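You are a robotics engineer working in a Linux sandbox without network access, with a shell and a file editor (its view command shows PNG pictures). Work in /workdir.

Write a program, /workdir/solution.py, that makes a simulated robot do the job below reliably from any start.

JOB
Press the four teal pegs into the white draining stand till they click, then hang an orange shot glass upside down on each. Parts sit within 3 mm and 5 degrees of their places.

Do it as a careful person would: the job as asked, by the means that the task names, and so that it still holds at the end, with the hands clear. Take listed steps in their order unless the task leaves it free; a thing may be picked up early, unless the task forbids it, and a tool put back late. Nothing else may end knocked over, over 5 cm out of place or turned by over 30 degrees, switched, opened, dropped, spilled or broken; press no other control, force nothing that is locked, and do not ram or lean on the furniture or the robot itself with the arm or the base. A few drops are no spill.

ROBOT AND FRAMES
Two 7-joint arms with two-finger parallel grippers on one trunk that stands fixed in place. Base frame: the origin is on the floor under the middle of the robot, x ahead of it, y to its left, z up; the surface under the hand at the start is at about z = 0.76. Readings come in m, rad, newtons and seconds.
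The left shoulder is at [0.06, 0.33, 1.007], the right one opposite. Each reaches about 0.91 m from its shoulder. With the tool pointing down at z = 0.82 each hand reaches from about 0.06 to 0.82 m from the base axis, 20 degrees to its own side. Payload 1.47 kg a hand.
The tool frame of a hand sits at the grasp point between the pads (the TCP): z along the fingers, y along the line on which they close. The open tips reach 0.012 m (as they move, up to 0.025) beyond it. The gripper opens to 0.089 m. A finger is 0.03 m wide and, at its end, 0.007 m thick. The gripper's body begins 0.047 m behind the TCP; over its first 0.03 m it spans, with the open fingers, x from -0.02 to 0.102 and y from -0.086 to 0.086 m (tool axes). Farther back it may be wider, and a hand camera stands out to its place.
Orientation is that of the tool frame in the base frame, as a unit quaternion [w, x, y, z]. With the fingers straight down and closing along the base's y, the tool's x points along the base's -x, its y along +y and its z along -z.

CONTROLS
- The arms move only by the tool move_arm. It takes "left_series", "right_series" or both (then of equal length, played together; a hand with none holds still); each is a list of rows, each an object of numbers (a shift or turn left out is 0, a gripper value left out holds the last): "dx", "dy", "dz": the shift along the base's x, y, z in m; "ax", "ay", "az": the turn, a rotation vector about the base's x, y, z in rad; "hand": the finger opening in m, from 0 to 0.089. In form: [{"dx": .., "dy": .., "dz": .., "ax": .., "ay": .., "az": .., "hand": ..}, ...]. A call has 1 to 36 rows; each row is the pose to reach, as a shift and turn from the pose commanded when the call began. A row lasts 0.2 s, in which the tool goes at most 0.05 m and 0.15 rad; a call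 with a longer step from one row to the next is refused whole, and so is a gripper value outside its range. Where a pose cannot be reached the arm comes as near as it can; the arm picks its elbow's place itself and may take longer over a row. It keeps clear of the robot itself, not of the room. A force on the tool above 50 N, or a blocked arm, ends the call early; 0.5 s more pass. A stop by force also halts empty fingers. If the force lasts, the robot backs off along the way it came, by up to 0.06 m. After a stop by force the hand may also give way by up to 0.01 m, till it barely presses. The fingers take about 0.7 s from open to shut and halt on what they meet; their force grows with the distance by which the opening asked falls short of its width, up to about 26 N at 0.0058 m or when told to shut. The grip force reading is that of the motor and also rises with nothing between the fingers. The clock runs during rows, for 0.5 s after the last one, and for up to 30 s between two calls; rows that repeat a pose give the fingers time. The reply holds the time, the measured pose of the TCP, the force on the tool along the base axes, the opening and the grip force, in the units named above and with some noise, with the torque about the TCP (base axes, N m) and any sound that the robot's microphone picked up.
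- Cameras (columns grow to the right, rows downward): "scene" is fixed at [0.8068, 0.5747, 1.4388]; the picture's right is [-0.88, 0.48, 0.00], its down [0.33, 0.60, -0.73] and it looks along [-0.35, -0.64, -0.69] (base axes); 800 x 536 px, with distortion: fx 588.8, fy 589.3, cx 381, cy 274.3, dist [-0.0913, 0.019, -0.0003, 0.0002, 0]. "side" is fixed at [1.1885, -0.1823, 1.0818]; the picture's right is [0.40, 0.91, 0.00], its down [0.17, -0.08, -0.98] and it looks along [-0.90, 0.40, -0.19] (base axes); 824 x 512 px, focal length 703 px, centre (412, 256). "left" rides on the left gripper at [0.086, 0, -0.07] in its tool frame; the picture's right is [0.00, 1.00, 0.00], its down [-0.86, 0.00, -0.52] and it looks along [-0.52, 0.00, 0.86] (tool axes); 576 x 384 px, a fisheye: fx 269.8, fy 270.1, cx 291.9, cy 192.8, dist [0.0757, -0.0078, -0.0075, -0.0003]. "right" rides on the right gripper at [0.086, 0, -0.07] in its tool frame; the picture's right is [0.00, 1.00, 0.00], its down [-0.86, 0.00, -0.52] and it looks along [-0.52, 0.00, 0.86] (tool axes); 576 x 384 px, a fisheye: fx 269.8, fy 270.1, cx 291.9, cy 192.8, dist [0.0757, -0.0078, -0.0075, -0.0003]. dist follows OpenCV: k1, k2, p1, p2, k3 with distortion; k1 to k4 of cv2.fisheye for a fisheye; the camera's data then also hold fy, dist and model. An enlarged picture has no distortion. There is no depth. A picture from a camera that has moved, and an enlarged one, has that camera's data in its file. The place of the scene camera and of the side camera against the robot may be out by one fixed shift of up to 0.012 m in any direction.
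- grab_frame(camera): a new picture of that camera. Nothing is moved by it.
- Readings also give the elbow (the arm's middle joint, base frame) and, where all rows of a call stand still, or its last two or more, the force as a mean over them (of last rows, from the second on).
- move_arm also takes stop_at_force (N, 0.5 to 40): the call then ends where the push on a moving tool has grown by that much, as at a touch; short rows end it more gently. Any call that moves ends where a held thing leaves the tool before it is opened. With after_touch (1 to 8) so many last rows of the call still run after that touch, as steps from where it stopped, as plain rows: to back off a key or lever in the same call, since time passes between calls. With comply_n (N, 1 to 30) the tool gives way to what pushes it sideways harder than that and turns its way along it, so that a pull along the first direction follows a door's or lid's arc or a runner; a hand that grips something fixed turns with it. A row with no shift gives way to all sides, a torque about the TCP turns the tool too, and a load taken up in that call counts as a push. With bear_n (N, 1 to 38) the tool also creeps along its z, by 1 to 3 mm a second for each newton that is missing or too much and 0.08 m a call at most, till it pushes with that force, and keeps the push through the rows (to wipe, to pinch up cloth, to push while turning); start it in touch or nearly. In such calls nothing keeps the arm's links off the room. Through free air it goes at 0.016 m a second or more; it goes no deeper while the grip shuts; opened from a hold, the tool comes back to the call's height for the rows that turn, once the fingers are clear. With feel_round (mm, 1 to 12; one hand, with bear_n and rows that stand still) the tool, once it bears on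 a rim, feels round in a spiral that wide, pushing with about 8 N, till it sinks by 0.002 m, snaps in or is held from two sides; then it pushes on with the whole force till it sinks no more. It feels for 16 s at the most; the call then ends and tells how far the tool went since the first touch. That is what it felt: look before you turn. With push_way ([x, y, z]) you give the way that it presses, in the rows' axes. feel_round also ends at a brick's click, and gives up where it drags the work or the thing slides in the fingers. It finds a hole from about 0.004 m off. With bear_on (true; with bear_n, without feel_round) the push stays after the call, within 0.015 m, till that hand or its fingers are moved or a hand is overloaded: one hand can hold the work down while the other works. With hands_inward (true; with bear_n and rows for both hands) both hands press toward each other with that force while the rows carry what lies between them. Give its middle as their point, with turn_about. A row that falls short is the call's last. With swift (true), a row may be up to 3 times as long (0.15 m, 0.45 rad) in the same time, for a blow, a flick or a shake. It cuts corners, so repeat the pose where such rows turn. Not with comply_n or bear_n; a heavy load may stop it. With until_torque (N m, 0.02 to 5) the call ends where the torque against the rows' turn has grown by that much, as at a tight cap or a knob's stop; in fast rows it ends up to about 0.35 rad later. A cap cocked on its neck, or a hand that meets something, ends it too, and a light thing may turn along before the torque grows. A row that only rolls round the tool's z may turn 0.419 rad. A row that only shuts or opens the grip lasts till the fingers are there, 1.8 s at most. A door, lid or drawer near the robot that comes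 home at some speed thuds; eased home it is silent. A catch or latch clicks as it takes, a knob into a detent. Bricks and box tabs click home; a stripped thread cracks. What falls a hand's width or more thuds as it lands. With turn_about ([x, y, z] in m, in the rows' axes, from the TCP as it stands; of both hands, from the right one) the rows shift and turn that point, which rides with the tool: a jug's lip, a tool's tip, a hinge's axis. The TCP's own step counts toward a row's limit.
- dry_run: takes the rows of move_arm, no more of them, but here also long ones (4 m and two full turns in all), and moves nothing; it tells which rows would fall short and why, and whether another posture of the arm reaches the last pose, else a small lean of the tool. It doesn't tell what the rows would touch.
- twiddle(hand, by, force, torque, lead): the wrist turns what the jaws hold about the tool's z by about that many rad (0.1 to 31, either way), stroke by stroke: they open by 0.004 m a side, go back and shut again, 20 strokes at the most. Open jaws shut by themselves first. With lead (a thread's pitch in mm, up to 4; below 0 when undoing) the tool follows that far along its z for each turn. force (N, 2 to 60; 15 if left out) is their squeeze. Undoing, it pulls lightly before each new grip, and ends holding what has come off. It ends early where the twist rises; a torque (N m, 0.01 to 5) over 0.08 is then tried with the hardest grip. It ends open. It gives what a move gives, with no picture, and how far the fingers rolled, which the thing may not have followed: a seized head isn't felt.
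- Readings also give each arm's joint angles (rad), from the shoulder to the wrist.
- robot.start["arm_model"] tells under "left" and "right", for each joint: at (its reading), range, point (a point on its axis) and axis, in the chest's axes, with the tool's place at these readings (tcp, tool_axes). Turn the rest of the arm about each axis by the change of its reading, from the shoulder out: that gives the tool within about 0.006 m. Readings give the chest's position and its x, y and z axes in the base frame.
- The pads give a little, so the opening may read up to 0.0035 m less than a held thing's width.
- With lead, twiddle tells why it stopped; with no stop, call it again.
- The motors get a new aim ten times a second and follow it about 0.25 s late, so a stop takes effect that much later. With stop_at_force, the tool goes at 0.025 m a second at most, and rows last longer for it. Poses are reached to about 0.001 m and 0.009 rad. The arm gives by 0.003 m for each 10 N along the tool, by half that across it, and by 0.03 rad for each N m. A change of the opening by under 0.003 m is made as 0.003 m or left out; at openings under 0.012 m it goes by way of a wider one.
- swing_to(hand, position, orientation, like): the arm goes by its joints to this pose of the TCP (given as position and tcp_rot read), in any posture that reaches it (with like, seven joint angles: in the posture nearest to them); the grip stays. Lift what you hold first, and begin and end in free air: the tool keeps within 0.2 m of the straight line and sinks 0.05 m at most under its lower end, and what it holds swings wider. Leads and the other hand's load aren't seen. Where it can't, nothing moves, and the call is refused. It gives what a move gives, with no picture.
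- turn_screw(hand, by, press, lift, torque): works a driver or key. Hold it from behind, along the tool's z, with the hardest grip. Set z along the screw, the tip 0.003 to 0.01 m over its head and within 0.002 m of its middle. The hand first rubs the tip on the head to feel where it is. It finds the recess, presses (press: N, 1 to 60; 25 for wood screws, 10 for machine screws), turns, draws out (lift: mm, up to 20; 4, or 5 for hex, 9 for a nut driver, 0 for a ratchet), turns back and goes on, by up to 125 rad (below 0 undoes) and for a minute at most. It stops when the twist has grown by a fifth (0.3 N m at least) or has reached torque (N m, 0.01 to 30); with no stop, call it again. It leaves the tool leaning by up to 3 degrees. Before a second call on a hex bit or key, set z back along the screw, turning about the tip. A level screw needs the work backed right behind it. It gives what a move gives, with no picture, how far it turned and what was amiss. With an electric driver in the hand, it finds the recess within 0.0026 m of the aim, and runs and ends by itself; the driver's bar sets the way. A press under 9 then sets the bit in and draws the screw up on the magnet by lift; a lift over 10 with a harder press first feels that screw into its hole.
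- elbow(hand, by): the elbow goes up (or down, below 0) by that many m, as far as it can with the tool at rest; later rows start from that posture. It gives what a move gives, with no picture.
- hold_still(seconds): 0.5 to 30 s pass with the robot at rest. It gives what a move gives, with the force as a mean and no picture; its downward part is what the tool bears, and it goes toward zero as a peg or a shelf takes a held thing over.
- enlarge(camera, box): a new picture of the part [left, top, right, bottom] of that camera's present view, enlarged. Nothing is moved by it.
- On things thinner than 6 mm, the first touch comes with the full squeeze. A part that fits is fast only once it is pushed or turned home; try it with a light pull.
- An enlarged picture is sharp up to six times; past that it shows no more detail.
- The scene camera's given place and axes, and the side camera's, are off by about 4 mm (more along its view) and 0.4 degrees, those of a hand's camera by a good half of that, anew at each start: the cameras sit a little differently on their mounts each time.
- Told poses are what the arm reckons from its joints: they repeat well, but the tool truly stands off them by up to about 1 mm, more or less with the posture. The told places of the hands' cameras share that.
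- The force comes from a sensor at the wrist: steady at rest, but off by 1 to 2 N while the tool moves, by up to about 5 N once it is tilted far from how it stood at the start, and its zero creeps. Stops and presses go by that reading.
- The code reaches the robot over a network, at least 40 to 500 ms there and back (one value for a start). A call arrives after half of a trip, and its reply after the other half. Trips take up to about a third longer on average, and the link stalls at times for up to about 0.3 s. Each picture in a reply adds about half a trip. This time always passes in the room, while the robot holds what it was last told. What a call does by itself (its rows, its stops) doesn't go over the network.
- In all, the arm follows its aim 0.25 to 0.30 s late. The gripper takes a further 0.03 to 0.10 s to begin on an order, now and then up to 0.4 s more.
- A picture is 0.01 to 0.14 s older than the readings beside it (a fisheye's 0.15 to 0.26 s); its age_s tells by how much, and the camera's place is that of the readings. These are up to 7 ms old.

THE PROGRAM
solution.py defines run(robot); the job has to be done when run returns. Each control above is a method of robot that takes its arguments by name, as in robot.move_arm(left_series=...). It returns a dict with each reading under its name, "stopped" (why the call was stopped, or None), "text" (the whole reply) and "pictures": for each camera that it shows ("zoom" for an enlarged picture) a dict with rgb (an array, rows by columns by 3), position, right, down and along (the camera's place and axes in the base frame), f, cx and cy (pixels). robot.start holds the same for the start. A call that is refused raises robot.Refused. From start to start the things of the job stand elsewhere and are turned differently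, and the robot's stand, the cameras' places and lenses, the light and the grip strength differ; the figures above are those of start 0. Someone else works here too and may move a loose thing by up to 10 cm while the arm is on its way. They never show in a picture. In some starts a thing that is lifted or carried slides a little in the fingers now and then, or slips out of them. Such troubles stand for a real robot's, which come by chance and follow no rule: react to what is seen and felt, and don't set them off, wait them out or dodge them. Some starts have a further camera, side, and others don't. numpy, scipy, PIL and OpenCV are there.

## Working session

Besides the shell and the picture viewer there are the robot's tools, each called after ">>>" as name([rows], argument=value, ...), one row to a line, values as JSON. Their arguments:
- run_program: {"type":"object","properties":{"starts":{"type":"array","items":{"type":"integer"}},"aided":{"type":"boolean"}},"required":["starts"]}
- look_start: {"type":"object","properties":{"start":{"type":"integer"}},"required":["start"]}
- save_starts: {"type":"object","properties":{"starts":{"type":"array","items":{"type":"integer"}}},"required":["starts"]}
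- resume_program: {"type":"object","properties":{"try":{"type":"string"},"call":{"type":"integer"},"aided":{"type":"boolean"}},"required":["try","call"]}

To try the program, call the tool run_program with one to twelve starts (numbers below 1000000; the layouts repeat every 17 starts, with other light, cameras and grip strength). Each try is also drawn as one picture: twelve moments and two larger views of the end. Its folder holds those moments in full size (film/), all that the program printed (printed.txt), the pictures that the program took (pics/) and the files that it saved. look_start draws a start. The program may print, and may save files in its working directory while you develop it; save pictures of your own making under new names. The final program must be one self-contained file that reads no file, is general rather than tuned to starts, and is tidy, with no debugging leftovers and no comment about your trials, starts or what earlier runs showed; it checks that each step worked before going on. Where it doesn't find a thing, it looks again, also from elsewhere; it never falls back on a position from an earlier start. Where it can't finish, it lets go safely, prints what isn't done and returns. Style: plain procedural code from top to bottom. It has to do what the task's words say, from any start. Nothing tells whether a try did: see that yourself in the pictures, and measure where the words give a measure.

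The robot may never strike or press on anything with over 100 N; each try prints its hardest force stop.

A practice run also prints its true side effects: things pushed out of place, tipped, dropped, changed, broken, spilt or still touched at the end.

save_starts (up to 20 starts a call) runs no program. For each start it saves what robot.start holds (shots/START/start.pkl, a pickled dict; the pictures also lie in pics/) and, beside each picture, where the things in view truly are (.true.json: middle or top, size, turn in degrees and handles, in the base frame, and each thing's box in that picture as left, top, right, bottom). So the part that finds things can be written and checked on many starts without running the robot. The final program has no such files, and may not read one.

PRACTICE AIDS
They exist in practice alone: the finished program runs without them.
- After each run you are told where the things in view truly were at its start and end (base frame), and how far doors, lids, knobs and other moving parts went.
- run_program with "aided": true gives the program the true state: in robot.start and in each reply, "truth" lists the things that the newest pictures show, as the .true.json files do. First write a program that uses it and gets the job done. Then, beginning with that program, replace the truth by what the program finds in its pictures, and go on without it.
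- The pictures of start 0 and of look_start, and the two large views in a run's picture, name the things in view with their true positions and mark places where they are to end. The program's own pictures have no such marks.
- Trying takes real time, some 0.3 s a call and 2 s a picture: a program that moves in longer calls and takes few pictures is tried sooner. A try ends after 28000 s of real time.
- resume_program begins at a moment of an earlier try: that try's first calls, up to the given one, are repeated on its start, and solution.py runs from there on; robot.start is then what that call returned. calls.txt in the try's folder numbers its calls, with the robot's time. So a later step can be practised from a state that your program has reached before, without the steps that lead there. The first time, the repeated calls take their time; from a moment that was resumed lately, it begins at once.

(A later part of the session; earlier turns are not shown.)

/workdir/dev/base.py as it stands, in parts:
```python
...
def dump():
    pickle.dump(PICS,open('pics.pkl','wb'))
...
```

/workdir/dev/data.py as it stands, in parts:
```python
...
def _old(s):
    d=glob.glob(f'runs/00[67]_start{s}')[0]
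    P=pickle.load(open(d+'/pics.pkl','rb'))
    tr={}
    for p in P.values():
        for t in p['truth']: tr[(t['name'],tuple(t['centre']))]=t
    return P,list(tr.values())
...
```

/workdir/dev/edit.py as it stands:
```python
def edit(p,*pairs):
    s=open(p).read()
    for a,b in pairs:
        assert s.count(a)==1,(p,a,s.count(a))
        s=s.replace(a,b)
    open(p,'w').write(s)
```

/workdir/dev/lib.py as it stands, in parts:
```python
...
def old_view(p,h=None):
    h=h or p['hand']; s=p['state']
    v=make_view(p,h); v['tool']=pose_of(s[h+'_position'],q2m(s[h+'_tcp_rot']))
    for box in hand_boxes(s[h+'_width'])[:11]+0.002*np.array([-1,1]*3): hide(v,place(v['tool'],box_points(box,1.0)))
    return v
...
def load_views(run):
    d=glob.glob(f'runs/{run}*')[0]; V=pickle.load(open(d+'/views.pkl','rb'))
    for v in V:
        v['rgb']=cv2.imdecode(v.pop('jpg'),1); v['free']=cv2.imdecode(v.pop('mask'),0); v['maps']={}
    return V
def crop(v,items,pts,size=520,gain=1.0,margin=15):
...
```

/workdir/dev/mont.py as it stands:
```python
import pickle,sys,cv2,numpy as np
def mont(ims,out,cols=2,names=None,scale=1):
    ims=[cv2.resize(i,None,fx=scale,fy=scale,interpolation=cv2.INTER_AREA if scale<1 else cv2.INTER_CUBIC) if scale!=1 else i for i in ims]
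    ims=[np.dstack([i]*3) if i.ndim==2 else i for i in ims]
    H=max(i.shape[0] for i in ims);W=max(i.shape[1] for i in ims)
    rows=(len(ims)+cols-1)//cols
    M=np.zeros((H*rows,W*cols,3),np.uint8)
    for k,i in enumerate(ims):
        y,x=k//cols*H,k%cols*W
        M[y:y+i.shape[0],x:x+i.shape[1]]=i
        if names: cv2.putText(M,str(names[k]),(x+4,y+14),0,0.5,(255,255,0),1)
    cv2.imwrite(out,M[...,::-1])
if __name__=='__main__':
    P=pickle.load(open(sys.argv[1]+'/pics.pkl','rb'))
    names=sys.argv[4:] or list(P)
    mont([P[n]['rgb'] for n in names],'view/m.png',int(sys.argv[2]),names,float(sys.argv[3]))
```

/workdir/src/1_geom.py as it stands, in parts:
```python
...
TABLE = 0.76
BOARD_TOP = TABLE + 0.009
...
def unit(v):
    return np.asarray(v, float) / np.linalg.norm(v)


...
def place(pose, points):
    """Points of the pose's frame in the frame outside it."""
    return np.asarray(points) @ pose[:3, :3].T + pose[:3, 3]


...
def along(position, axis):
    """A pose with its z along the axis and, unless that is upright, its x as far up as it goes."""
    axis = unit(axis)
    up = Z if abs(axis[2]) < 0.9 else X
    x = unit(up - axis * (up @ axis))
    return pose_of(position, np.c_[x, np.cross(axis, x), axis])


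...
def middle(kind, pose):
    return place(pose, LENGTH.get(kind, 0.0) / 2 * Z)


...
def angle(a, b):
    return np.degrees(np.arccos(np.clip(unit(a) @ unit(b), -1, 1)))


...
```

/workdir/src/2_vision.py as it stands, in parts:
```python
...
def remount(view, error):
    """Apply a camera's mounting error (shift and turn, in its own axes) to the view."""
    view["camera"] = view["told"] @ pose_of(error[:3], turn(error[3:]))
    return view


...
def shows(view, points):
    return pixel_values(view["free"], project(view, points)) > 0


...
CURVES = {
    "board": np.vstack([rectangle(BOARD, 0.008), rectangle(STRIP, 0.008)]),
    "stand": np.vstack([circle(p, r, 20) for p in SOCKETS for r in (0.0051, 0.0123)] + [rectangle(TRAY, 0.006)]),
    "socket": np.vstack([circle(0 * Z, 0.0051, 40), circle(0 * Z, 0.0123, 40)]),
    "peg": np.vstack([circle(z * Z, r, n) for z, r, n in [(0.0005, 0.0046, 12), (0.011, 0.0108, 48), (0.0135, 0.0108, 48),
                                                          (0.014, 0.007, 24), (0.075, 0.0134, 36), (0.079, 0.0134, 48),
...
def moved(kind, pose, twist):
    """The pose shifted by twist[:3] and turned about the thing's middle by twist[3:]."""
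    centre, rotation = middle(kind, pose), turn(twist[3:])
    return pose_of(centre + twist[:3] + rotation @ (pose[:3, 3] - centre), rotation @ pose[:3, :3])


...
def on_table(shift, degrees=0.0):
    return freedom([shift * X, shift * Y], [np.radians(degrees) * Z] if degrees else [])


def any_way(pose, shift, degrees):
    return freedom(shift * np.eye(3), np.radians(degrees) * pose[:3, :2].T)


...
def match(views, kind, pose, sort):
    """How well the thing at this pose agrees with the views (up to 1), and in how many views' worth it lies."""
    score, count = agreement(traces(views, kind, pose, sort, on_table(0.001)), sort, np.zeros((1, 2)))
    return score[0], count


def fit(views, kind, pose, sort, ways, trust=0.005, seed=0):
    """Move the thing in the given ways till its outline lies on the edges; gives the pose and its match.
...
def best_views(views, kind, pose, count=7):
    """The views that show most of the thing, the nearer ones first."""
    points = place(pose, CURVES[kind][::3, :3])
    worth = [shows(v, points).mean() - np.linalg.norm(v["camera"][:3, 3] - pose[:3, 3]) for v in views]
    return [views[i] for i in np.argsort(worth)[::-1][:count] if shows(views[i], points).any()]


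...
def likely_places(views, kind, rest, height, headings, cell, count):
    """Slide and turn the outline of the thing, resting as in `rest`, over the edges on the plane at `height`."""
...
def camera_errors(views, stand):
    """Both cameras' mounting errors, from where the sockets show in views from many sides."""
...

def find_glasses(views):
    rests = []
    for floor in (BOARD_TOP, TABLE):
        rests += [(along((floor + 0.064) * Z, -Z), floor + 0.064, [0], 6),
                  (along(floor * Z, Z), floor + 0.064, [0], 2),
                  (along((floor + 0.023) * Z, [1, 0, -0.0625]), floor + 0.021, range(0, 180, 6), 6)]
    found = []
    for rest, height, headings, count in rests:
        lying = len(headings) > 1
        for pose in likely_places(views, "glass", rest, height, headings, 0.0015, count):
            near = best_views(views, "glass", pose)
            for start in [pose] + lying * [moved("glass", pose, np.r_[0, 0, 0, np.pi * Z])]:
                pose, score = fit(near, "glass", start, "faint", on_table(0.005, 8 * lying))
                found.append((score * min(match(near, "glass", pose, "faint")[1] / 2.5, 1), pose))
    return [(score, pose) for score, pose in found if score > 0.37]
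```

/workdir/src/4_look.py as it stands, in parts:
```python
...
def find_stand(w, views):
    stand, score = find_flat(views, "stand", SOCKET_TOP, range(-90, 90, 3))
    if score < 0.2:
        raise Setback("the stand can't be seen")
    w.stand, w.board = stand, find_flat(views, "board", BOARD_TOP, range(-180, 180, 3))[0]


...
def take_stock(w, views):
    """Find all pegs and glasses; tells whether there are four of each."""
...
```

```bash
cd /workdir && grep -n "bear_n" dev/*.py | cut -c1-220; grep -l "bear" runs/*/calls.txt; sed -n 205,230p runs/010_start14/calls.txt | cut -c1-200
```

```text
dev/base.py:43:    p1,R1=pose(h); S[h]=None if (r['stopped'] or 'bear_n' in k) else (np.array(p),R)
dev/e3.py:18:            r=note(robot.move_arm(**{h+'_series':[{}]*3},bear_n=10,feel_round=4,push_way=[0,0,-1])); S[h]=None
dev/e3.py:27:                r=note(robot.move_arm(**{h+'_series':[{}]*6},bear_n=F,push_way=[0,0,-1])); S[h]=None
205 301.9 s enlarge
206 303.6 s move_arm
207 304.8 s move_arm
208 307.3 s move_arm
209 308.3 s move_arm
210 309.4 s move_arm
211 310.4 s move_arm
212 311.5 s move_arm
213 312.6 s move_arm
214 313.6 s move_arm
215 314.7 s move_arm
216 315.8 s move_arm
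217 316.9 s move_arm
218 318.0 s move_arm
219 319.0 s move_arm
220 320.0 s move_arm
221 321.1 s move_arm
222 322.1 s move_arm
223 323.2 s move_arm
224 324.4 s move_arm
225 325.4 s move_arm
226 327.0 s move_arm
227 328.7 s move_arm
228 328.9 s dry_run
229 332.2 s move_arm
230 332.5 s enlarge
```

```bash
cd /workdir && cat dev/e3.py; ls runs; for d in runs/00[3-7]*; do echo == $d; grep -iE "bear|press|snap" $d/printed.txt | head -12 | cut -c1-220; done
```

```text
def run(robot):
    note(robot.start)
    sc=robot.start['pictures']['scene']
    for h,y,off in(('right',-0.134,[0,0,0]),('right',-0.058,[0.002,0,0]),('left',0.094,[0,0.002,0]),('left',0.018,[-0.003,0,0])):
        print('=====',h,y,off)
        G=grasp(0.0765,30,19 if h=='right' else -22)
        T=HT([0.619,y,0.771],np.eye(3))@G
        S['v']=0
        swingT(robot,h,up(T,0.12),[0.3,0.5,0,1.7,0,0.5,0]); grip(robot,h,0.045)
        goT(robot,h,up(T,0.04)); goT(robot,h,T,step=0.01)
        grip(robot,h,0.0)
        goT(robot,h,up(T,0.02),step=0.005); goT(robot,h,up(T,0.05))
        c=np.array([0.715,y,0.789])
        T=HT(c+off,np.eye(3))@G
        goT(robot,h,up(T,0.03));S['v']=1; goT(robot,h,up(T,0.004)); truth(robot,'peg',c)
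        r=goT(robot,h,up(T,-0.016),step=0.002,stop_at_force=6); truth(robot,'peg',c)
        if pose(h)[0][2]>T[2,3]-0.004:
            r=note(robot.move_arm(**{h+'_series':[{}]*3},bear_n=10,feel_round=4,push_way=[0,0,-1])); S[h]=None
            print(extra(r),pose(h)[0]-T[:3,3],r[h+'_force']); truth(robot,'peg',c)
        if y in(-0.134,0.094):
            for k in range(25):
                S.setdefault(h,None); p0,R0=S[h] or pose(h)
                r=go(robot,h,p0-[0,0,0.0007],R0); print('     z',pose(h)[0][2]-T[2,3])
                if r[h+'_force'][2]>38 or 'click' in r['text']: break
        else:
            for F in(20,30,38):
                r=note(robot.move_arm(**{h+'_series':[{}]*6},bear_n=F,push_way=[0,0,-1])); S[h]=None
                print(F,extra(r),pose(h)[0]-T[:3,3],r[h+'_force'])
                if 'click' in r['text']: break
        truth(robot,'peg',c); zoom(robot,'side',robot.start['pictures']['side'],c+[0,0,0.01],40)
        grip(robot,h,0.045); goT(robot,h,up(T,0.12)); truth(robot,'peg',c)
        if y==-0.058: swing(robot,h,[0.45,-0.25,1.0],tool(0,10))
    dump()
002_start9
003_start0
004_start7
005_start7
006_start0
006_start1
006_start2
006_start3
006_start4
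006_start5
006_start6
006_start7
006_start8
007_start10
007_start12
007_start13
007_start14
007_start15
007_start16
008_start0
009_start7
010_start0
010_start12
010_start14
010_start15
010_start2
010_start3
== runs/003_start0
== runs/004_start7
== runs/005_start7
['the right tool went since the first touch: [-0.0001, -0.0004, -0.0088]', 'stopped in row 3 (right hand): it sank and bears again, or is held from two sides; the commanded pose is now the measured one'] [ 0.0011  0.0002
38 ['heard: snap'] [ 0.0049  0.0015 -0.048 ] [-1.4, -1.2, 16.3]
['the left tool went since the first touch: [-0.001, -0.0044, -0.0099]', 'stopped in row 3 (left hand): it sank and bears again, or is held from two sides; the commanded pose is now the measured one'] [-0.0001 -0.0042 -0
== runs/006_start0
== runs/006_start1
== runs/006_start2
== runs/006_start3
== runs/006_start4
== runs/006_start5
== runs/006_start6
== runs/006_start7
== runs/006_start8
== runs/007_start10
== runs/007_start12
== runs/007_start13
== runs/007_start14
== runs/007_start15
== runs/007_start16
```

```bash
cd /workdir && cat > dev/e6.py <<'E'
import numpy as np
np.set_printoptions(precision=4, suppress=True, linewidth=200)
def run(robot):
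    r=robot.start; h='left'
    p0=np.array(r[h+'_position']); q0=np.array(r[h+'_tcp_rot'])
    def show(tag,r):
        x=[l[:110] for l in r["text"].split("\n") if not l.startswith(("left_", "right_", "chest", "time_s", "left joints", "right joints"))]
        print(tag,'t',r['time_s'],((np.array(r[h+'_position'])-p0)*1000).round(1),(np.array(r[h+'_tcp_rot'])-q0).round(3),r[h+'_force'],x)
    show('start',r)
    for F in (6,10,14,18,22,26,30,33,36,38,38):
        d=0.8*(p0-np.array(r[h+'_position']))
        r=robot.move_arm(left_series=[{'dx':float(d[0]),'dy':float(d[1])}]*5,bear_n=F,push_way=[0,0,-1]); show(F,r)
    r=robot.move_arm(left_series=[{'dz':0.002}]); show('up2',r)
    r=robot.move_arm(left_series=[{'dz':0.01}]); show('up10',r)
    r=robot.move_arm(left_series=[{'dz':0.01}]); show('up10',r)
    r=robot.move_arm(left_series=[{'dz':0.03}]); show('up30',r)
    r=robot.enlarge(camera='left',box=[150,100,400,350])
    print([ (t['name'],t['centre']) for t in r['truth'] if 'stand' in t['name'] or 'peg' in t['name']])
E
cp dev/e6.py solution.py
```

```text
(no output)
```

>>> resume_program(try="010_start14", call=207, aided=true)

```text
start 14: the program ran to its end; ended at 332 s after 16 calls; force stops 0; side effects: none; picture: runs/011_start14/film.png
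truly, at the start (base frame, m): orange shot glass middle [0.54, 0.15, 0.781], turned -169.0 degrees; orange shot glass middle [0.595, -0.032, 0.801], turned -90.0 degrees; orange shot glass middle [0.595, -0.108, 0.801], turned -90.0 degrees; orange shot glass middle [0.595, -0.184, 0.801], turned -90.0 degrees; teal peg middle [0.694, 0.124, 0.772], turned 148.0 degrees; teal peg middle [0.682, 0.076, 0.781], turned 85.0 degrees; teal peg middle [0.669, -0.108, 0.811], turned -90.0 degrees; teal peg middle [0.669, -0.184, 0.811], turned -90.0 degrees; kitchen scale tare button middle [0.594, 0.295, 0.779], slid to -0.0 (shut 0.0, open 0.002); kitchen scale middle [0.68, 0.35, 0.769], turned -90.0 degrees; grey work board middle [0.69, -0.07, 0.771], turned -90.0 degrees
truly, at the end (base frame, m): orange shot glass middle [0.54, 0.15, 0.781], turned -169.0 degrees; orange shot glass middle [0.595, -0.032, 0.801], turned -90.0 degrees; orange shot glass middle [0.595, -0.108, 0.801], turned -90.0 degrees; orange shot glass middle [0.595, -0.184, 0.801], turned -90.0 degrees; teal peg middle [0.766, -0.185, 0.819], turned 112.0 degrees; teal peg middle [0.683, 0.076, 0.781], turned 85.0 degrees; teal peg middle [0.767, 0.043, 0.819], turned -71.0 degrees; teal peg middle [0.766, -0.109, 0.819], turned -89.0 degrees; white draining stand middle [0.766, -0.071, 0.779], turned -90.0 degrees; grey work board middle [0.69, -0.07, 0.771], turned -90.0 degrees; shot glass middle [0.881, 0.25, 0.794], turned -163.0 degrees; measuring jug middle [0.91, -0.2, 0.832], turned -100.0 degrees; shot glass middle [0.934, 0.253, 0.794], turned 115.0 degrees; spare carton top flap middle [0.875, 0.327, 0.828], turned to -0.0 degrees (shut 0.0, open 100.0); spare carton front wall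 middle [0.849, 0.326, 0.795], turned to -0.0 degrees (shut 0.0, open 90.0); shot glass middle [0.987, 0.255, 0.794], turned 136.0 degrees
truly, parts that move: kitchen scale tare button slides from 0 (shut) to 2 (open) mm: -0 at the start, -0 to -0 on the way, -0 at the end; spare carton front wall turns from 0 (shut) to 90 (open) degrees: -0 at the start, -0 to -0 on the way, -0 at the end; spare carton top flap turns from 0 (shut) to 100 (open) degrees: -0 at the start, -0 to -0 on the way, -0 at the end; ink pad lid turns from 0 (shut) to 180 (open) degrees: 180 at the start, 180 to 180 on the way, 180 at the end
start t 304.8 [0. 0. 0.] [0. 0. 0. 0.] [0.2, 0.3, 0.2] []
6 t 306.6 [  0.8  -0.5 -10.5] [ 0.    -0.001  0.     0.003] [-0.6, 0.5, 5.1] []
10 t 308.4 [  0.5  -0.5 -10.6] [ 0.001 -0.001  0.     0.005] [-0.5, 0.8, 9.1] []
14 t 310.2 [  1.1  -0.7 -10.7] [ 0.001 -0.002  0.     0.008] [-1.6, 1.3, 13.3] []
18 t 312.1 [  1.3  -0.7 -10.8] [ 0.002 -0.003  0.001  0.012] [-1.8, 1.4, 17.3] []
22 t 314.0 [  1.1  -0.2 -10.8] [ 0.003 -0.004  0.001  0.015] [-1.6, 1.0, 21.2] []
26 t 315.9 [  1.8  -0.6 -11.1] [ 0.003 -0.005  0.001  0.019] [-0.9, 0.2, 25.2] []
30 t 317.9 [  0.6  -0.4 -11.8] [ 0.004 -0.005  0.001  0.02 ] [-3.8, 1.5, 29.9] ['heard: snap']
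33 t 320.3 [  1.1  -0.2 -11.5] [ 0.004 -0.006  0.001  0.021] [0.1, 0.2, 0.9] ['stops so far: 1', 'stopped in row 5 (left hand): the arm was blocked; the commanded pose is now the measured one']
36 t 322.2 [  2.9  -0.1 -11.3] [ 0.006 -0.01   0.001  0.034] [-11.5, 7.8, 30.3] ['stops so far: 1']
38 t 324.0 [  1.4  -0.4 -12.1] [ 0.006 -0.011  0.001  0.038] [-12.3, 8.3, 37.3] ['stops so far: 1']
38 t 326.3 [  1.8  -0.4 -11.8] [ 0.007 -0.012  0.001  0.04 ] [-0.2, 1.1, 1.7] ['stops so far: 2', 'stopped in row 5 (left hand): the arm was blocked; the commanded pose is now the measured one']
up2 t 327.5 [  2.1  -0.4 -11.4] [ 0.006 -0.012  0.001  0.04 ] [-0.1, 0.7, 0.2] ['stops so far: 2']
up10 t 328.5 [ 2.1 -0.3 -1. ] [ 0.006 -0.012  0.001  0.041] [0.3, 0.6, 0.0] ['stops so far: 2']
up10 t 329.7 [ 2.7 -0.5  8.7] [ 0.006 -0.012  0.001  0.041] [0.1, 0.9, -0.1] ['stops so far: 2']
up30 t 331.6 [ 2.7 -0.8 38.2] [ 0.006 -0.012  0.001  0.041] [-0.2, 0.6, 0.3] ['stops so far: 2']
[('teal peg', [0.766, -0.185, 0.819]), ('teal peg', [0.683, 0.076, 0.781]), ('teal peg', [0.767, 0.043, 0.819]), ('teal peg', [0.766, -0.109, 0.819]), ('white draining stand', [0.766, -0.071, 0.779])]
```

```bash
cd /workdir && python3 - <<'E'
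import cv2,numpy as np,glob
ims=[]
for s in (3,5,14,15,16,9):
    f=glob.glob(f'shots/{s}/pics/*scene.png')[0]; ims.append(cv2.resize(cv2.imread(f),(600,402)))
cv2.imwrite('view/m.png',np.vstack([np.hstack(ims[:3]),np.hstack(ims[3:])]))
E
cat dev/t6.py dev/data.py dev/summ.py
```

```text
exec(open('dev/lib.py').read())
for s in map(int,sys.argv[1:]):
    P,tr=survey.__globals__['_old'](s); t0=time.time()
    views=[old_view(p) for n,p in P.items() if '_' in n]
    w=SimpleNamespace(clicked=set(),held={}); find_stand(w,views); err=camera_errors(views,w.stand)
    for v in views: remount(v,err[v['hand']])
    find_stand(w,views); out=[]
    for kind,name,f in(('peg','teal peg',find_pegs),('glass','orange shot glass',find_glasses)):
        seen=[]
        for sc,p in sorted(f(views),key=lambda x:-x[0]):
            m=middle(kind,p)
            if any(np.linalg.norm(m-q)<(0.036 if kind=='glass' else 0.016) for q in seen): continue
            seen.append(m); t=min((t for t in tr if t['name']==name),key=lambda t:np.linalg.norm(m-t['centre']))
            d=(m-t['centre'])*1000; tilt=angle(p[:3,2]*(1 if kind=='peg' else -1),Z)
            out.append(f"{sc:.2f}"+(f"/{np.linalg.norm(d):.0f}mm{'' if abs(tilt-t['tilt'])<2 else 'TILT%.0f/%s'%(tilt,t['tilt'])}" if np.linalg.norm(d)<15 else f"FALSE{m.round(2)}t{tilt:.0f}"))
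        out.append('|')
    print(s,' '.join(out),'%.0fs'%(time.time()-t0))
import glob,json
def _old(s):
    d=glob.glob(f'runs/00[67]_start{s}')[0]
    P=pickle.load(open(d+'/pics.pkl','rb'))
    tr={}
    for p in P.values():
        for t in p['truth']: tr[(t['name'],tuple(t['centre']))]=t
    return P,list(tr.values())
def axis_of(t):
    # own z axis of the thing; for lying things sign unknown
    return t['tilt'],t['yaw']
exec(open('dev/mont.py').read().split("if __name__")[0])
import json,glob,pickle,sys
for s in map(int,sys.argv[1:]):
    d=pickle.load(open(f'shots/{s}/start.pkl','rb'))
    print('==',s,list(d['pictures']),d['left_position'],d['right_position'],d['chest position'], d['pictures']['scene']['position'])
    seen={}
    for f in glob.glob(f'shots/{s}/pics/*.true.json'):
        for t in json.load(open(f))['things']:
            seen[(t['name'],tuple(t['centre']))]=t
    for k in sorted(seen):
        t=seen[k];print('  ',k[0],k[1],t.get('size'),t.get('yaw'),t.get('tilt'))
```

View /workdir/view/m.png

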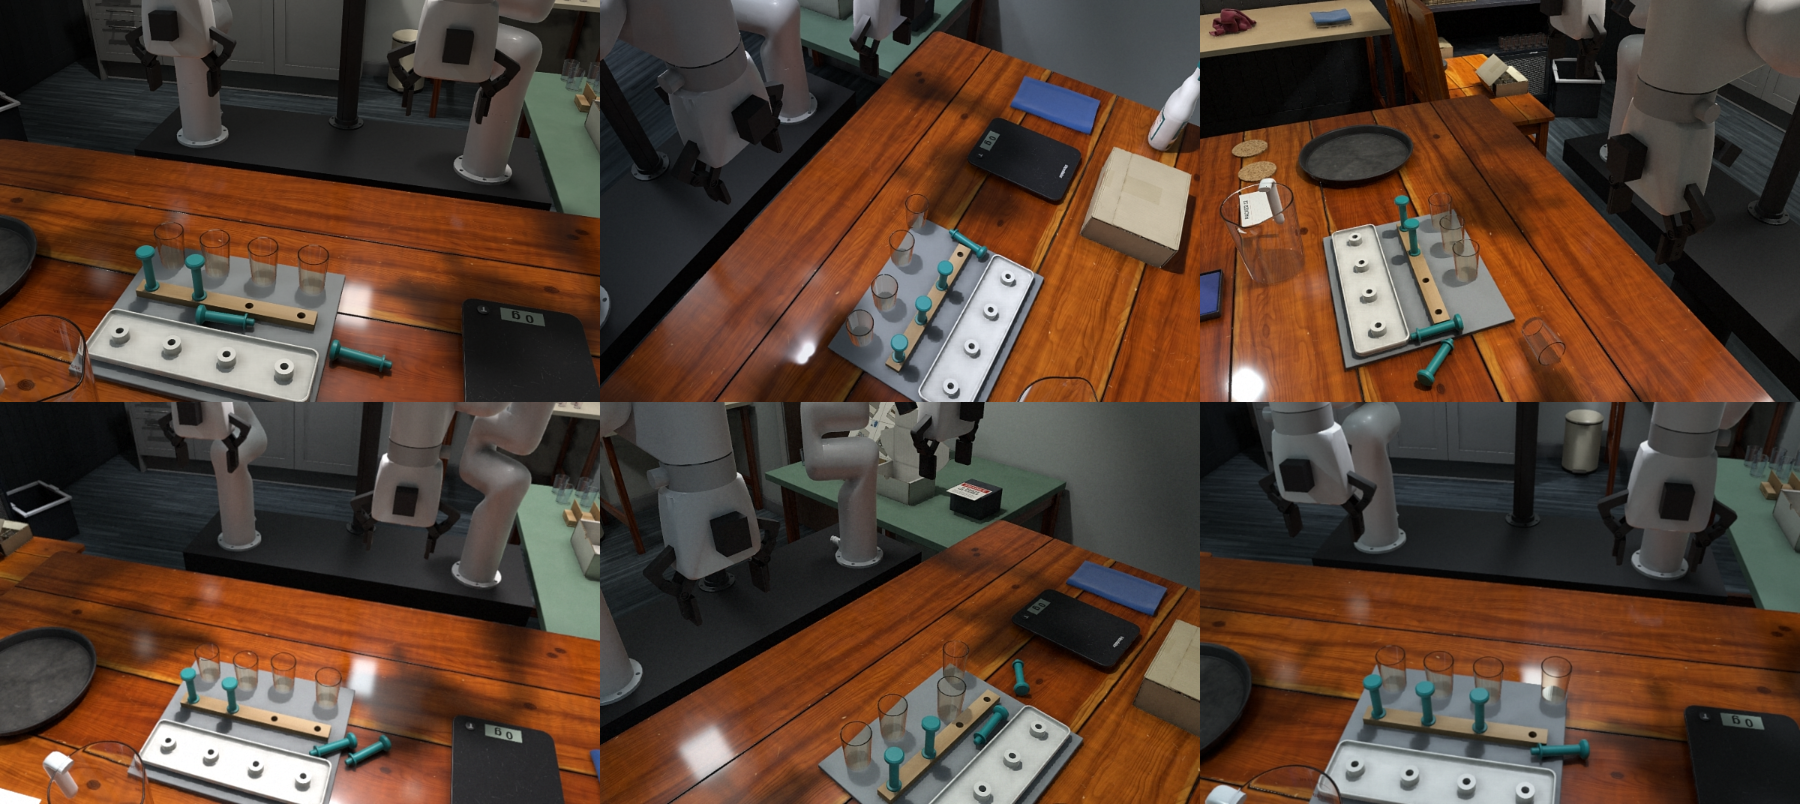

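```bash
cd /workdir && nproc && cat > dev/t12.py <<'E'
exec(open('dev/lib.py').read())
s=int(sys.argv[1])
P,tr=_old(s)
views=[old_view(p) for n,p in P.items() if '_' in n]
w=SimpleNamespace(clicked=set(),held={}); find_stand(w,views); err=camera_errors(views,w.stand)
for v in views: remount(v,err[v['hand']])
find_stand(w,views); ok=take_stock(w,views)
pickle.dump((w.stand,w.board,w.things),open(f'dev/state{s}.pkl','wb')); print(s,ok)
E
for s in 0 1 2 3 4 5 6 7 8 10 12 13 14 15 16; do echo $s; done | OMP_NUM_THREADS=1 xargs -P 4 -n1 python3 dev/t12.py; python3 dev/summ.py 9 11 | grep -E "==|teal|orange" | cut -c1-110
```

```text
2
3 True
0 True
1 True
2 False
7 True
6 True
4 True
5 True
10 True
8 True
12 True
13 True
15 True
14 True
16 True
== 9 ['scene', 'right', 'left', 'side'] [0.4801, 0.2336, 1.0073] [0.4798, -0.2339, 1.0076] [0.0001, 0.0, 1.006
   orange shot glass (0.528, 0.118, 0.801) [0.046, 0.046, 0.064] -54.0 0
   orange shot glass (0.545, -0.134, 0.801) [0.046, 0.046, 0.064] -90.0 0
   orange shot glass (0.545, -0.058, 0.801) [0.046, 0.046, 0.064] -90.0 0
   orange shot glass (0.545, 0.018, 0.801) [0.046, 0.046, 0.064] -90.0 0
   teal peg (0.619, -0.134, 0.811) [0.027, 0.027, 0.081] -90.0 0
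   teal peg (0.619, -0.058, 0.811) [0.027, 0.027, 0.081] -90.0 0
   teal peg (0.619, 0.018, 0.811) [0.027, 0.027, 0.081] -90.0 0
   teal peg (0.637, 0.133, 0.777) [0.027, 0.027, 0.081] 165.0 96
== 11 ['scene', 'right', 'left', 'side'] [0.4459, 0.1233, 1.0179] [0.414, -0.2078, 1.0392] [-0.0001, 0.0001, 1
   orange shot glass (0.575, -0.025, 0.801) [0.046, 0.046, 0.064] -54.0 0
   orange shot glass (0.595, -0.184, 0.801) [0.046, 0.046, 0.064] -90.0 0
   orange shot glass (0.595, -0.108, 0.801) [0.046, 0.046, 0.064] -90.0 0
   orange shot glass (0.595, 0.044, 0.801) [0.046, 0.046, 0.064] -90.0 0
   teal peg (0.669, -0.184, 0.811) [0.027, 0.027, 0.081] -90.0 0
   teal peg (0.669, -0.108, 0.811) [0.027, 0.027, 0.081] -90.0 0
   teal peg (0.669, -0.032, 0.811) [0.027, 0.027, 0.081] -90.0 0
   teal peg (0.682, 0.087, 0.777) [0.027, 0.027, 0.081] 171.0 96
```

```bash
cd /workdir && grep -h END runs/010*/log.txt; python3 - <<'E'
import re,glob,collections,numpy as np
D=collections.defaultdict(list)
for f in glob.glob('runs/010*/log.txt')+glob.glob('runs/009*/log.txt'):
    for l in open(f):
        m=re.search(r'(again|held) (\w+) v\[(.*?)\] score ([-\d.]+) moved\[(.*?)\] ([\d.]+)deg(?: err\[(.*?)\])?',l)
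        if m:
            mv=np.array(m[5].split(),float); e=np.array(m[7].split(),float) if m[7] else np.zeros(3)
            D[m[1],m[2],m[3].count(',')+1].append((float(m[4]),np.linalg.norm(mv),float(m[6]),np.linalg.norm(e[:2])))
for k,v in sorted(D.items()):
    v=np.array(v); print(k,len(v),'score',np.percentile(v[:,0],[0,5,25,50,100]).round(2),'moved',np.percentile(v[:,1],[50,90,100]).round(1),'deg',np.percentile(v[:,2],[50,90,100]).round(1),'errxy',np.percentile(v[:,3],[50,90,100]).round(1))
E
```

```text
 777.6 END real 975 cpu 53
 697.8 END real 868 cpu 43
 819.9 END real 975 cpu 83
 521.2 END real 630 cpu 85
 665.7 END real 828 cpu 42
 654.5 END real 801 cpu 92
('again', 'glass', 1) 50 score [0.05 0.48 0.64 0.73 0.91] moved [0.6 1.3 6.8] deg [0.  0.2 0.7] errxy [ 0.8  1.5 82. ]
('again', 'peg', 1) 92 score [0.56 0.63 0.77 0.84 0.98] moved [0.5 1.  2.5] deg [0.  0.1 0.5] errxy [0.8 1.4 2.5]
('again', 'socket', 1) 24 score [0.65 0.68 0.73 0.79 0.88] moved [0.5 0.9 1.8] deg [0. 0. 0.] errxy [0.7 1.4 2.1]
('held', 'glass', 1) 52 score [0.51 0.52 0.62 0.65 0.78] moved [1.1 4.  9.1] deg [0.7 2.4 3.6] errxy [1.1 2.5 8.4]
('held', 'glass', 2) 28 score [0.42 0.43 0.51 0.58 0.72] moved [0.8 2.2 4.7] deg [0.9 2.  3.7] errxy [1.6 2.7 4.1]
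('held', 'peg', 1) 54 score [0.43 0.46 0.64 0.76 0.9 ] moved [0.8 2.1 5.6] deg [0.4 1.  1.9] errxy [0.7 1.8 3. ]
('held', 'peg', 2) 12 score [0.4  0.43 0.5  0.54 0.72] moved [1.1 2.1 2.2] deg [0.6 1.9 2.4] errxy [0.8 1.3 1.3]
```

```bash
cd /workdir && python3 - <<'E'
import re,glob,numpy as np
for f in sorted(glob.glob('runs/010*/log.txt')+glob.glob('runs/009*/log.txt')):
    L=open(f).read().splitlines()
    for i,l in enumerate(L):
        m=re.search(r'held (\w+) v\[(.*?)\] score ([-\d.]+) moved\[(.*?)\] ([\d.]+)deg(?: err\[(.*?)\])?',l)
        if m:
            mv=np.array(m[4].split(),float); e=np.array(m[6].split(),float) if m[6] else np.zeros(3)
            if np.linalg.norm(mv)>3.5 or np.linalg.norm(e)>3.5: print(f[5:17],L[i-1][7:40].strip(),'|',l.strip())
E
```

```text
009_start7/l #135 move_arm ['left'] ["left | 158.5    held peg v[38] score 0.76 moved[-0.6  0.5 -4.9] 0.2deg err[-1.5  0.6 -7.5] tilt0/1
009_start7/l #181 move_arm ['left'] ["left | 209.6    held peg v[43] score 0.75 moved[-0.8  0.6 -5.5] 0.4deg err[-2.4  1.  -7.5] tilt1/0
009_start7/l #231 move_arm ['right'] ["righ | 267.3    held peg v[48] score 0.86 moved[-0.7 -0.5 -1.7] 0.7deg err[-0.9 -0.  -3.4] tilt1/0
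009_start7/l #292 move_arm ['right'] ["righ | 347.6    held glass v[56] score 0.62 moved[ 2.1 -8.2  3.4] 1.5deg err[ 2.5 -8.   3.6] tilt86/86
009_start7/l #296 move_arm ['left'] ["left | 354.7    held glass v[57] score 0.67 moved[ 0.8 -0.3  4.5] 1.0deg err[-2.1  0.6 -3.5] tilt179/179
009_start7/l #320 move_arm ['left'] ["left | 388.9    held glass v[61] score 0.67 moved[-1.1 -0.1  5.9] 3.6deg err[-1.4 -0.2  0.2] tilt4/1
009_start7/l #366 move_arm ['left'] ["left | 457.9    held glass v[70] score 0.61 moved[-2.5 -2.1 -1.3] 2.0deg err[-3.6 -2.4 -1.5] tilt2/0
009_start7/l #369 move_arm ['left'] ["left | 464.4    held glass v[71] score 0.68 moved[3.3 1.8 1.6] 1.1deg err[-0.9  0.6 -1. ] tilt84/86
009_start7/l #374 move_arm ['right'] ["righ | 472.1    held glass v[72, 73] score 0.70 moved[2.9 3.1 2. ] 1.6deg err[2.  3.6 1.9] tilt84/86
009_start7/l #385 move_arm ['left'] ["left | 487.5    held glass v[74] score 0.60 moved[-0.2 -3.2 -2.4] 2.9deg err[ 0.9  0.6 -0.7] tilt85/85
009_start7/l #431 move_arm ['right'] ["righ | 557.2    held glass v[83] score 0.73 moved[-1.6 -3.3  1.6] 1.8deg err[-2.  -2.6  2.6] tilt85/85
010_start12/ HAND_OVER #384 ['left'] | 519.0    held glass v[83] score 0.63 moved[ 0.5 -0.6  0.3] 0.1deg err[ 2.7  2.4 -0.2] tilt85/85
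010_start2/l closed left 0.0444 F [0.0, 0.4 | 344.6    held glass v[57] score 0.70 moved[-0.   2.8 -7.5] 2.6deg err[ 0.1 -1.3  1.3] tilt87/87
```

```bash
cd /workdir && cat dev/edit.py && ls dev/state*.pkl | wc -l && grep -n "placing" src/*.py | wc -l && grep -A14 "PICK #" runs/010_start2/log.txt | grep -A14 " 3[23][0-9].[0-9] PICK" | cut -c1-170 | head -20
```

```text
def edit(p,*pairs):
    s=open(p).read()
    for a,b in pairs:
        assert s.count(a)==1,(p,a,s.count(a))
        s=s.replace(a,b)
    open(p,'w').write(s)
15
12
 327.1 PICK #270 left glass [0.605 0.207 0.79 ] z [ 0.    0.06 -1.  ] open 0.066 cost 0.72 rel 0.0
 333.5    again glass v[55] score 0.43 moved[ 2.4 -1.8  0. ] 0.2deg err[ 1.2 -3.9  9. ] tilt86/86
 335.1    again glass v[56] score 0.40 moved[ 0.4 -0.7  0. ] 0.7deg err[ 1.6 -4.6  9. ] tilt86/86
 340.7    closed left 0.0444 F [0.0, 0.4, 0.0] [-0.1, -0.1, -0.2]
 344.6    held glass v[57] score 0.70 moved[-0.   2.8 -7.5] 2.6deg err[ 0.1 -1.3  1.3] tilt87/87
 344.6 HAND_OVER #283 ['left']
 350.7    held glass v[58] score 0.63 moved[-0.8 -0.2 -0.3] 0.1deg err[-0.4  0.6  0.6] tilt110/110
 356.1    held glass v[59, 60] score 0.61 moved[-0.3 -0.3 -0.9] 0.9deg err[-0.7  0.4 -0.3] tilt109/110
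 363.8    closed right 0.0396 F [0.0, 0.6, -0.9] [0.6, -0.4, 0.0]
 363.8    let go left glass origin [0.4479 0.0206 0.9281] tilt 70.7 F [0.0, 0.6, -0.9]
 366.6    held glass v[61, 62] score 0.52 moved[ 0.1  0.1 -0.5] 0.2deg err[-0.7  0.5 -0.1] tilt109/109
 370.5 HANG_GLASS #303 ['right', 0]
 374.3    held glass v[63] score 0.66 moved[-0.2  0.5  1. ] 0.2deg err[-0.6  0.7 -0.1] tilt180/180
 374.3    again peg v[63] score 0.92 moved[0.4 0.5 0. ] 0.0deg err[-0.6  0.  -0.5] tilt0/0
 384.5       glide within 0.0005 calls 4 miss [ 0.1  0.4 -0.3] [-0.3  0.1 -0. ]
```

```bash
cd /workdir && grep -m1 -B6 -A9 "STOCK" runs/010_start2/log.txt | cut -c1-260; grep -c . runs/010_start2/log.txt; grep "STOCK" runs/010_start2/log.txt | cut -c1-60
```

```text
  67.5    flat stand [ 0.7634 -0.0197] 0.71
  67.5    flat board [ 0.688  -0.0194] 0.75
  67.5    flat stand [ 0.7641 -0.0205] 0.79
  67.5    flat board [ 0.6891 -0.0199] 0.81
  67.5    peg scores [0.54, 0.64, 0.63, 0.64, 0.28]
  67.5    glass scores {(0.6, -0.06): 0.37, (0.59, -0.14): 0.38, (0.6, 0.21): 0.39, (0.57, 0.03): 0.71, (0.59, -0.13): 0.73, (0.59, -0.06): 0.78}
  67.5 STOCK True stand [ 0.7641 -0.0205] err[-0.9 -0.5  0. ] yaw-90.0 cam [ 0.1 -1.9 -0.1 -0.4  1.2 -2. ] [-0.2 -0.5  1.4 -0.2  1.5  3.6] clicked set()
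  67.5       peg [0.668 0.018 0.812] [0. 0. 1.] None err[-0.6 -0.2  0.5] tilt0/0
  67.5       peg [ 0.668 -0.134  0.811] [0. 0. 1.] None err[-0.9 -0.2  0.5] tilt0/0
  67.5       peg [ 0.668 -0.058  0.812] [0. 0. 1.] None err[-0.7 -0.3  0.9] tilt0/0
  67.5       peg [0.682 0.2   0.772] [-0.76 -0.65  0.05] None err[ 0.   0.4 -0.1] tilt87/88
  67.5       glass [ 0.594 -0.058  0.801] [-0. -0. -1.] None err[-1.1  0.  -0. ] tilt0/0
  67.5       glass [ 0.594 -0.134  0.801] [-0. -0. -1.] None err[-0.8  0.1 -0. ] tilt0/0
  67.5       glass [0.565 0.027 0.801] [-0. -0. -1.] None err[-0.7 -0.3 -0. ] tilt0/0
  67.5       glass [0.605 0.207 0.79 ] [-0.04 -1.   -0.06] None err[-1.2 -2.2  9. ] tilt86/86
  67.5 PICK #62 left peg [0.682 0.2   0.772] z [-0.04 -0.03 -1.  ] open 0.04 cost 1.31 rel 0.5
172
  67.5 STOCK True stand [ 0.7641 -0.0205] err[-0.9 -0.5  0. 
 658.3 STOCK True stand [ 0.7637 -0.0208] err[-1.3 -0.8  0. 
```

```bash
cd /workdir && cat > dev/t13.py <<'E'
exec(open('dev/lib.py').read())
V=load_views('010_start2')[:30]
true=along(np.array([0.606,0.209,0.781])-0.032*unit([-0.04,-1,-0.0625]),[-0.04,-1,-0.0625])
near=best_views(V,'glass',true,10)
print([v['n'] for v in near],[round(shows(v,place(true,CURVES['glass'][:,:3])).mean(),2) for v in near])
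p,sc=fit(near,'glass',true,'faint',any_way(true,0.004,5)); print(middle('glass',p),p[:3,2],sc,match(near,'glass',p,'faint'))
rest=along((TABLE + 0.023) * Z, [1, 0, -0.0625])
for q in likely_places(V,'glass',rest,TABLE+0.021,range(0,180,6),0.0015,10): print(middle('glass',q).round(3),q[:3,2].round(2))
ims=[crop(v,[('glass',p)],place(p,CURVES['glass'][:,:3]),400) for v in near[:4]]
cv2.imwrite('view/m.png',np.hstack(ims)[...,::-1])
E
python3 dev/t13.py
```

```text
[11, 6, 12, 0, 2, 27, 10, 3] [np.float64(1.0), np.float64(1.0), np.float64(1.0), np.float64(1.0), np.float64(1.0), np.float64(0.81), np.float64(0.36), np.float64(0.36)]
[0.6055 0.209  0.7809] [-0.044  -0.9958 -0.0803] 0.5460229814239649 (np.float64(0.5460229814239649), 6.707973356842003)
[0.75  0.11  0.781] [-0.99  0.1  -0.06]
[ 0.776 -0.204  0.781] [ 0.    1.   -0.06]
[0.782 0.11  0.781] [ 0.99  0.1  -0.06]
[ 0.782 -0.15   0.781] [ 1.    0.   -0.06]
[0.586 0.402 0.781] [ 0.1   0.99 -0.06]
[0.778 0.164 0.781] [ 0.    1.   -0.06]
[0.602 0.402 0.781] [-0.1   0.99 -0.06]
[0.82  0.161 0.781] [ 0.1   0.99 -0.06]
[ 0.935 -0.201  0.781] [ 1.    0.   -0.06]
[0.82  0.297 0.781] [-0.1   0.99 -0.06]
```

View /workdir/view/m.png

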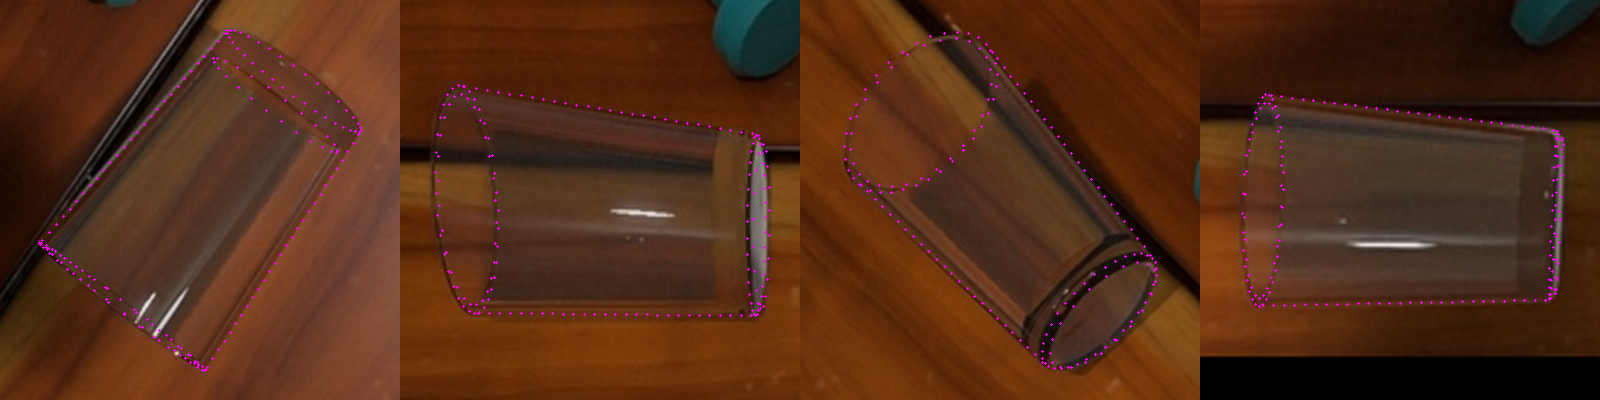

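```bash
cd /workdir && cat > dev/t14.py <<'E'
exec(open('dev/lib.py').read())
def case(name):
    if name.startswith('o'):
        P,tr=_old(int(name[1:])); V=[old_view(p) for n,p in P.items() if '_' in n]
        w=SimpleNamespace(); find_stand(w,V); err=camera_errors(V,w.stand)
        for v in V: remount(v,err[v['hand']])
    else:
        V=load_views(name)[:30]; tr=list({(t['name'],tuple(t['centre'])):t for v in V for t in v['truth']}.values())
    return V,[t for t in tr if t['name']=='orange shot glass']
if __name__=='__main__' and sys.argv[0].endswith('t14.py'):
  for name in sys.argv[1:]:
    V,G=case(name)
    for t in G:
        if 30<t['tilt']<150:
            out=[]
            for floor in (BOARD_TOP,TABLE):
                rest=along((floor + 0.023) * Z, [1, 0, -0.0625]); t0=time.time()
                C=likely_places(V,'glass',rest,floor+0.021,range(0,180,6),0.0015,300)
                d=[np.linalg.norm(middle('glass',q)[:2]-t['centre'][:2]) for q in C]; i=int(np.argmin(d))
                out.append((i,round(d[i]*1000,1),round(np.degrees(np.arctan2(C[i][1,2],C[i][0,2])))))
            print(name,t['centre'],t['tilt'],t['yaw'],out,'%.1fs'%(time.time()-t0))
E
python3 - <<'E'
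import pickle,glob
for f in sorted(glob.glob('dev/state*.pkl')):
    s,b,T=pickle.load(open(f,'rb')); L=[t['pose'][:3,3].round(3).tolist() for t in T if t['kind']=='glass' and abs(t['pose'][2,2])<0.9]
    if L: print(f,L)
E
python3 dev/t14.py 010_start2 010_start14 010_start12 010_start0 009_start7
```

```text
dev/state0.pkl [[0.473, 0.171, 0.783], [0.452, 0.246, 0.783]]
dev/state1.pkl [[0.616, 0.186, 0.783]]
dev/state10.pkl [[0.47, 0.055, 0.783]]
dev/state12.pkl [[0.416, 0.076, 0.783]]
dev/state13.pkl [[0.416, 0.119, 0.783]]
dev/state14.pkl [[0.538, 0.182, 0.783]]
010_start2 [0.606, 0.209, 0.781] 86 -178.0 [(1, np.float64(2.5), 96), (10, np.float64(0.7), 90)] 1.2s
010_start14 [0.54, 0.15, 0.781] 86 -169.0 [(0, np.float64(1.6), 96), (2, np.float64(1.6), 96)] 1.2s
010_start12 [0.448, 0.078, 0.781] 86 82.0 [(1, np.float64(1.0), 6), (1, np.float64(1.8), 0)] 1.2s
010_start0 [0.482, 0.243, 0.781] 87 80.0 [(2, np.float64(3.4), 174), (5, np.float64(1.5), 174)] 1.2s
010_start0 [0.503, 0.169, 0.781] 86 -94.0 [(0, np.float64(0.5), 0), (0, np.float64(0.5), 0)] 1.2s
```

```bash
cd /workdir && cat > /tmp/p.py <<'E'
exec(open('dev/edit.py').read())
s=open('src/2_vision.py').read()
i=s.index('def find_glasses(views):')
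s=s[:i]+'''def fit_glass(views, pose, ways, seed=0):
    """A fit whose match counts for less where few views show the glass."""
    near = best_views(views, "glass", pose)
    pose, score = fit(near, "glass", pose, "faint", ways, seed=seed)
    return score * min(match(near, "glass", pose, "faint")[1] / 2.5, 1), pose


def find_glasses(views):
    """Glasses that stand either way up, and those that lie flat or lean on something low."""
    standing, lying = [], []
    for floor in (TABLE, BOARD_TOP):
        for rest, count in ((along((floor + 0.064) * Z, -Z), 10), (along(floor * Z, Z), 4)):
            standing += [fit_glass(views, pose, on_table(0.005))
                         for pose in likely_places(views, "glass", rest, floor + 0.064, [0], 0.0015, count)]
    for floor in (TABLE, BOARD_TOP, BOARD_TOP + 0.01):
        rest = along((floor + 0.023) * Z, [1, 0, -0.0625])
        for pose in likely_places(views, "glass", rest, floor + 0.021, range(0, 180, 6), 0.0015, 24):
            lying += [fit_glass(views, moved("glass", pose, np.r_[0, 0, 0, half * np.pi * Z]), on_table(0.005, 8))
                      for half in range(2)]
    for score, pose in sorted(lying, key=lambda f: -f[0])[:10]:
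        lying += [fit_glass(views, pose, any_way(pose, 0.007, 10), seed) for seed in range(2)]
    for score, pose in sorted(standing, key=lambda f: -f[0])[:10]:
        if score < 0.6:
            standing += [fit_glass(views, pose, any_way(pose, 0.005, 10), seed) for seed in range(2)]
    return [(score, pose) for score, pose in standing + lying if score > 0.4]
'''
open('src/2_vision.py','w').write(s)
E
python3 /tmp/p.py; cat > dev/t15.py <<'E'
exec(open('dev/t14.py').read())
import inspect
src=open('src/2_vision.py').read(); exec(src[src.index('def find_glasses(views):'):].replace('> 0.4]','> 0.25]'))
for name in sys.argv[1:]:
    V,G=case(name); t0=time.time(); seen=[]; out=[]
    for sc,p in sorted(find_glasses(V),key=lambda x:-x[0]):
        m=middle('glass',p)
        if any(np.linalg.norm(m-q)<0.036 for q in seen): continue
        seen.append(m); t=min(G,key=lambda t:np.linalg.norm(m-t['centre'])); d=(m-t['centre'])*1000; tilt=angle(-p[:3,2],Z)
        out.append(f"{sc:.2f}"+(f"/{np.linalg.norm(d):.0f}mm{'L' if t['tilt']>30 else ''}{'' if abs(tilt-t['tilt'])<2 else 'TILT%.0f/%s'%(tilt,t['tilt'])}" if np.linalg.norm(d)<15 else f"F{m.round(2)[:2]}t{tilt:.0f}"))
    print(name,' '.join(out[:6]),'%.0fs'%(time.time()-t0),flush=True)
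E
export OMP_NUM_THREADS=1; (python3 dev/t15.py 010_start2 010_start14 010_start12 010_start0 010_start3 010_start15 o16 & python3 dev/t15.py o1 o10 o13 o4 o5 o6 o8; wait)
```

```text
o1 0.72/1mm 0.68/1mm 0.68/0mm 0.56/0mmL 0.33F[0.76 0.06]t94 0.30F[ 0.77 -0.25]t86 9s
010_start2 0.77/1mm 0.71/1mm 0.69/1mm 0.53/1mmL 0.34F[0.76 0.16]t83 0.33F[0.7  0.11]t87 13s
o10 0.73/3mm 0.71/2mm 0.66/2mm 0.53/2mmL 0.32F[0.66 0.21]t89 0.30F[ 0.77 -0.21]t95 9s
010_start14 0.76/0mm 0.76/1mm 0.69/1mm 0.54/2mmLTILT84/86 0.31F[0.85 0.25]t92 0.31F[0.76 0.11]t78 12s
o13 0.78/2mm 0.76/2mm 0.69/3mm 0.59/2mmL 0.39F[0.43 0.17]t91 0.32F[ 0.72 -0.11]t86 9s
010_start12 0.76/1mm 0.70/1mm 0.69/1mm 0.49/1mmL 0.34F[ 0.94 -0.14]t94 0.29F[ 0.71 -0.15]t97 13s
o4 0.70/2mm 0.69/2mm 0.66/2mm 0.65/2mm 0.31F[0.71 0.11]t95 0.29F[ 0.72 -0.2 ]t87 9s
010_start0 0.74/1mm 0.67/1mm 0.50/1mmL 0.47/1mmL 0.33F[ 0.92 -0.22]t81 0.33F[ 0.61 -0.11]t80 14s
o5 0.71/2mm 0.68/2mm 0.66/2mm 0.63/2mm 0.30F[ 0.72 -0.16]t94 0.29F[0.77 0.22]t84 9s
010_start3 0.76/1mm 0.75/1mm 0.69/1mm 0.67/1mm 0.31F[ 0.96 -0.19]t93 0.31F[0.65 0.06]t85 12s
o6 0.70/4mm 0.67/4mm 0.67/4mm 0.60/4mm 0.30F[0.82 0.13]t84 0.30F[ 0.69 -0.02]t77 8s
o8 0.71/1mm 0.70/1mm 0.66/1mm 0.64/1mm 0.32F[0.65 0.22]t87 0.32F[0.76 0.16]t95 9s
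010_start15 0.77/1mm 0.75/1mm 0.72/1mm 0.72/1mm 0.34F[ 0.61 -0.26]t78 0.31F[0.85 0.25]t92 12s
o16 0.74/1mm 0.74/0mm 0.70/1mm 0.69/0mm 0.32F[0.71 0.11]t95 0.32F[0.6  0.17]t86 8s
```

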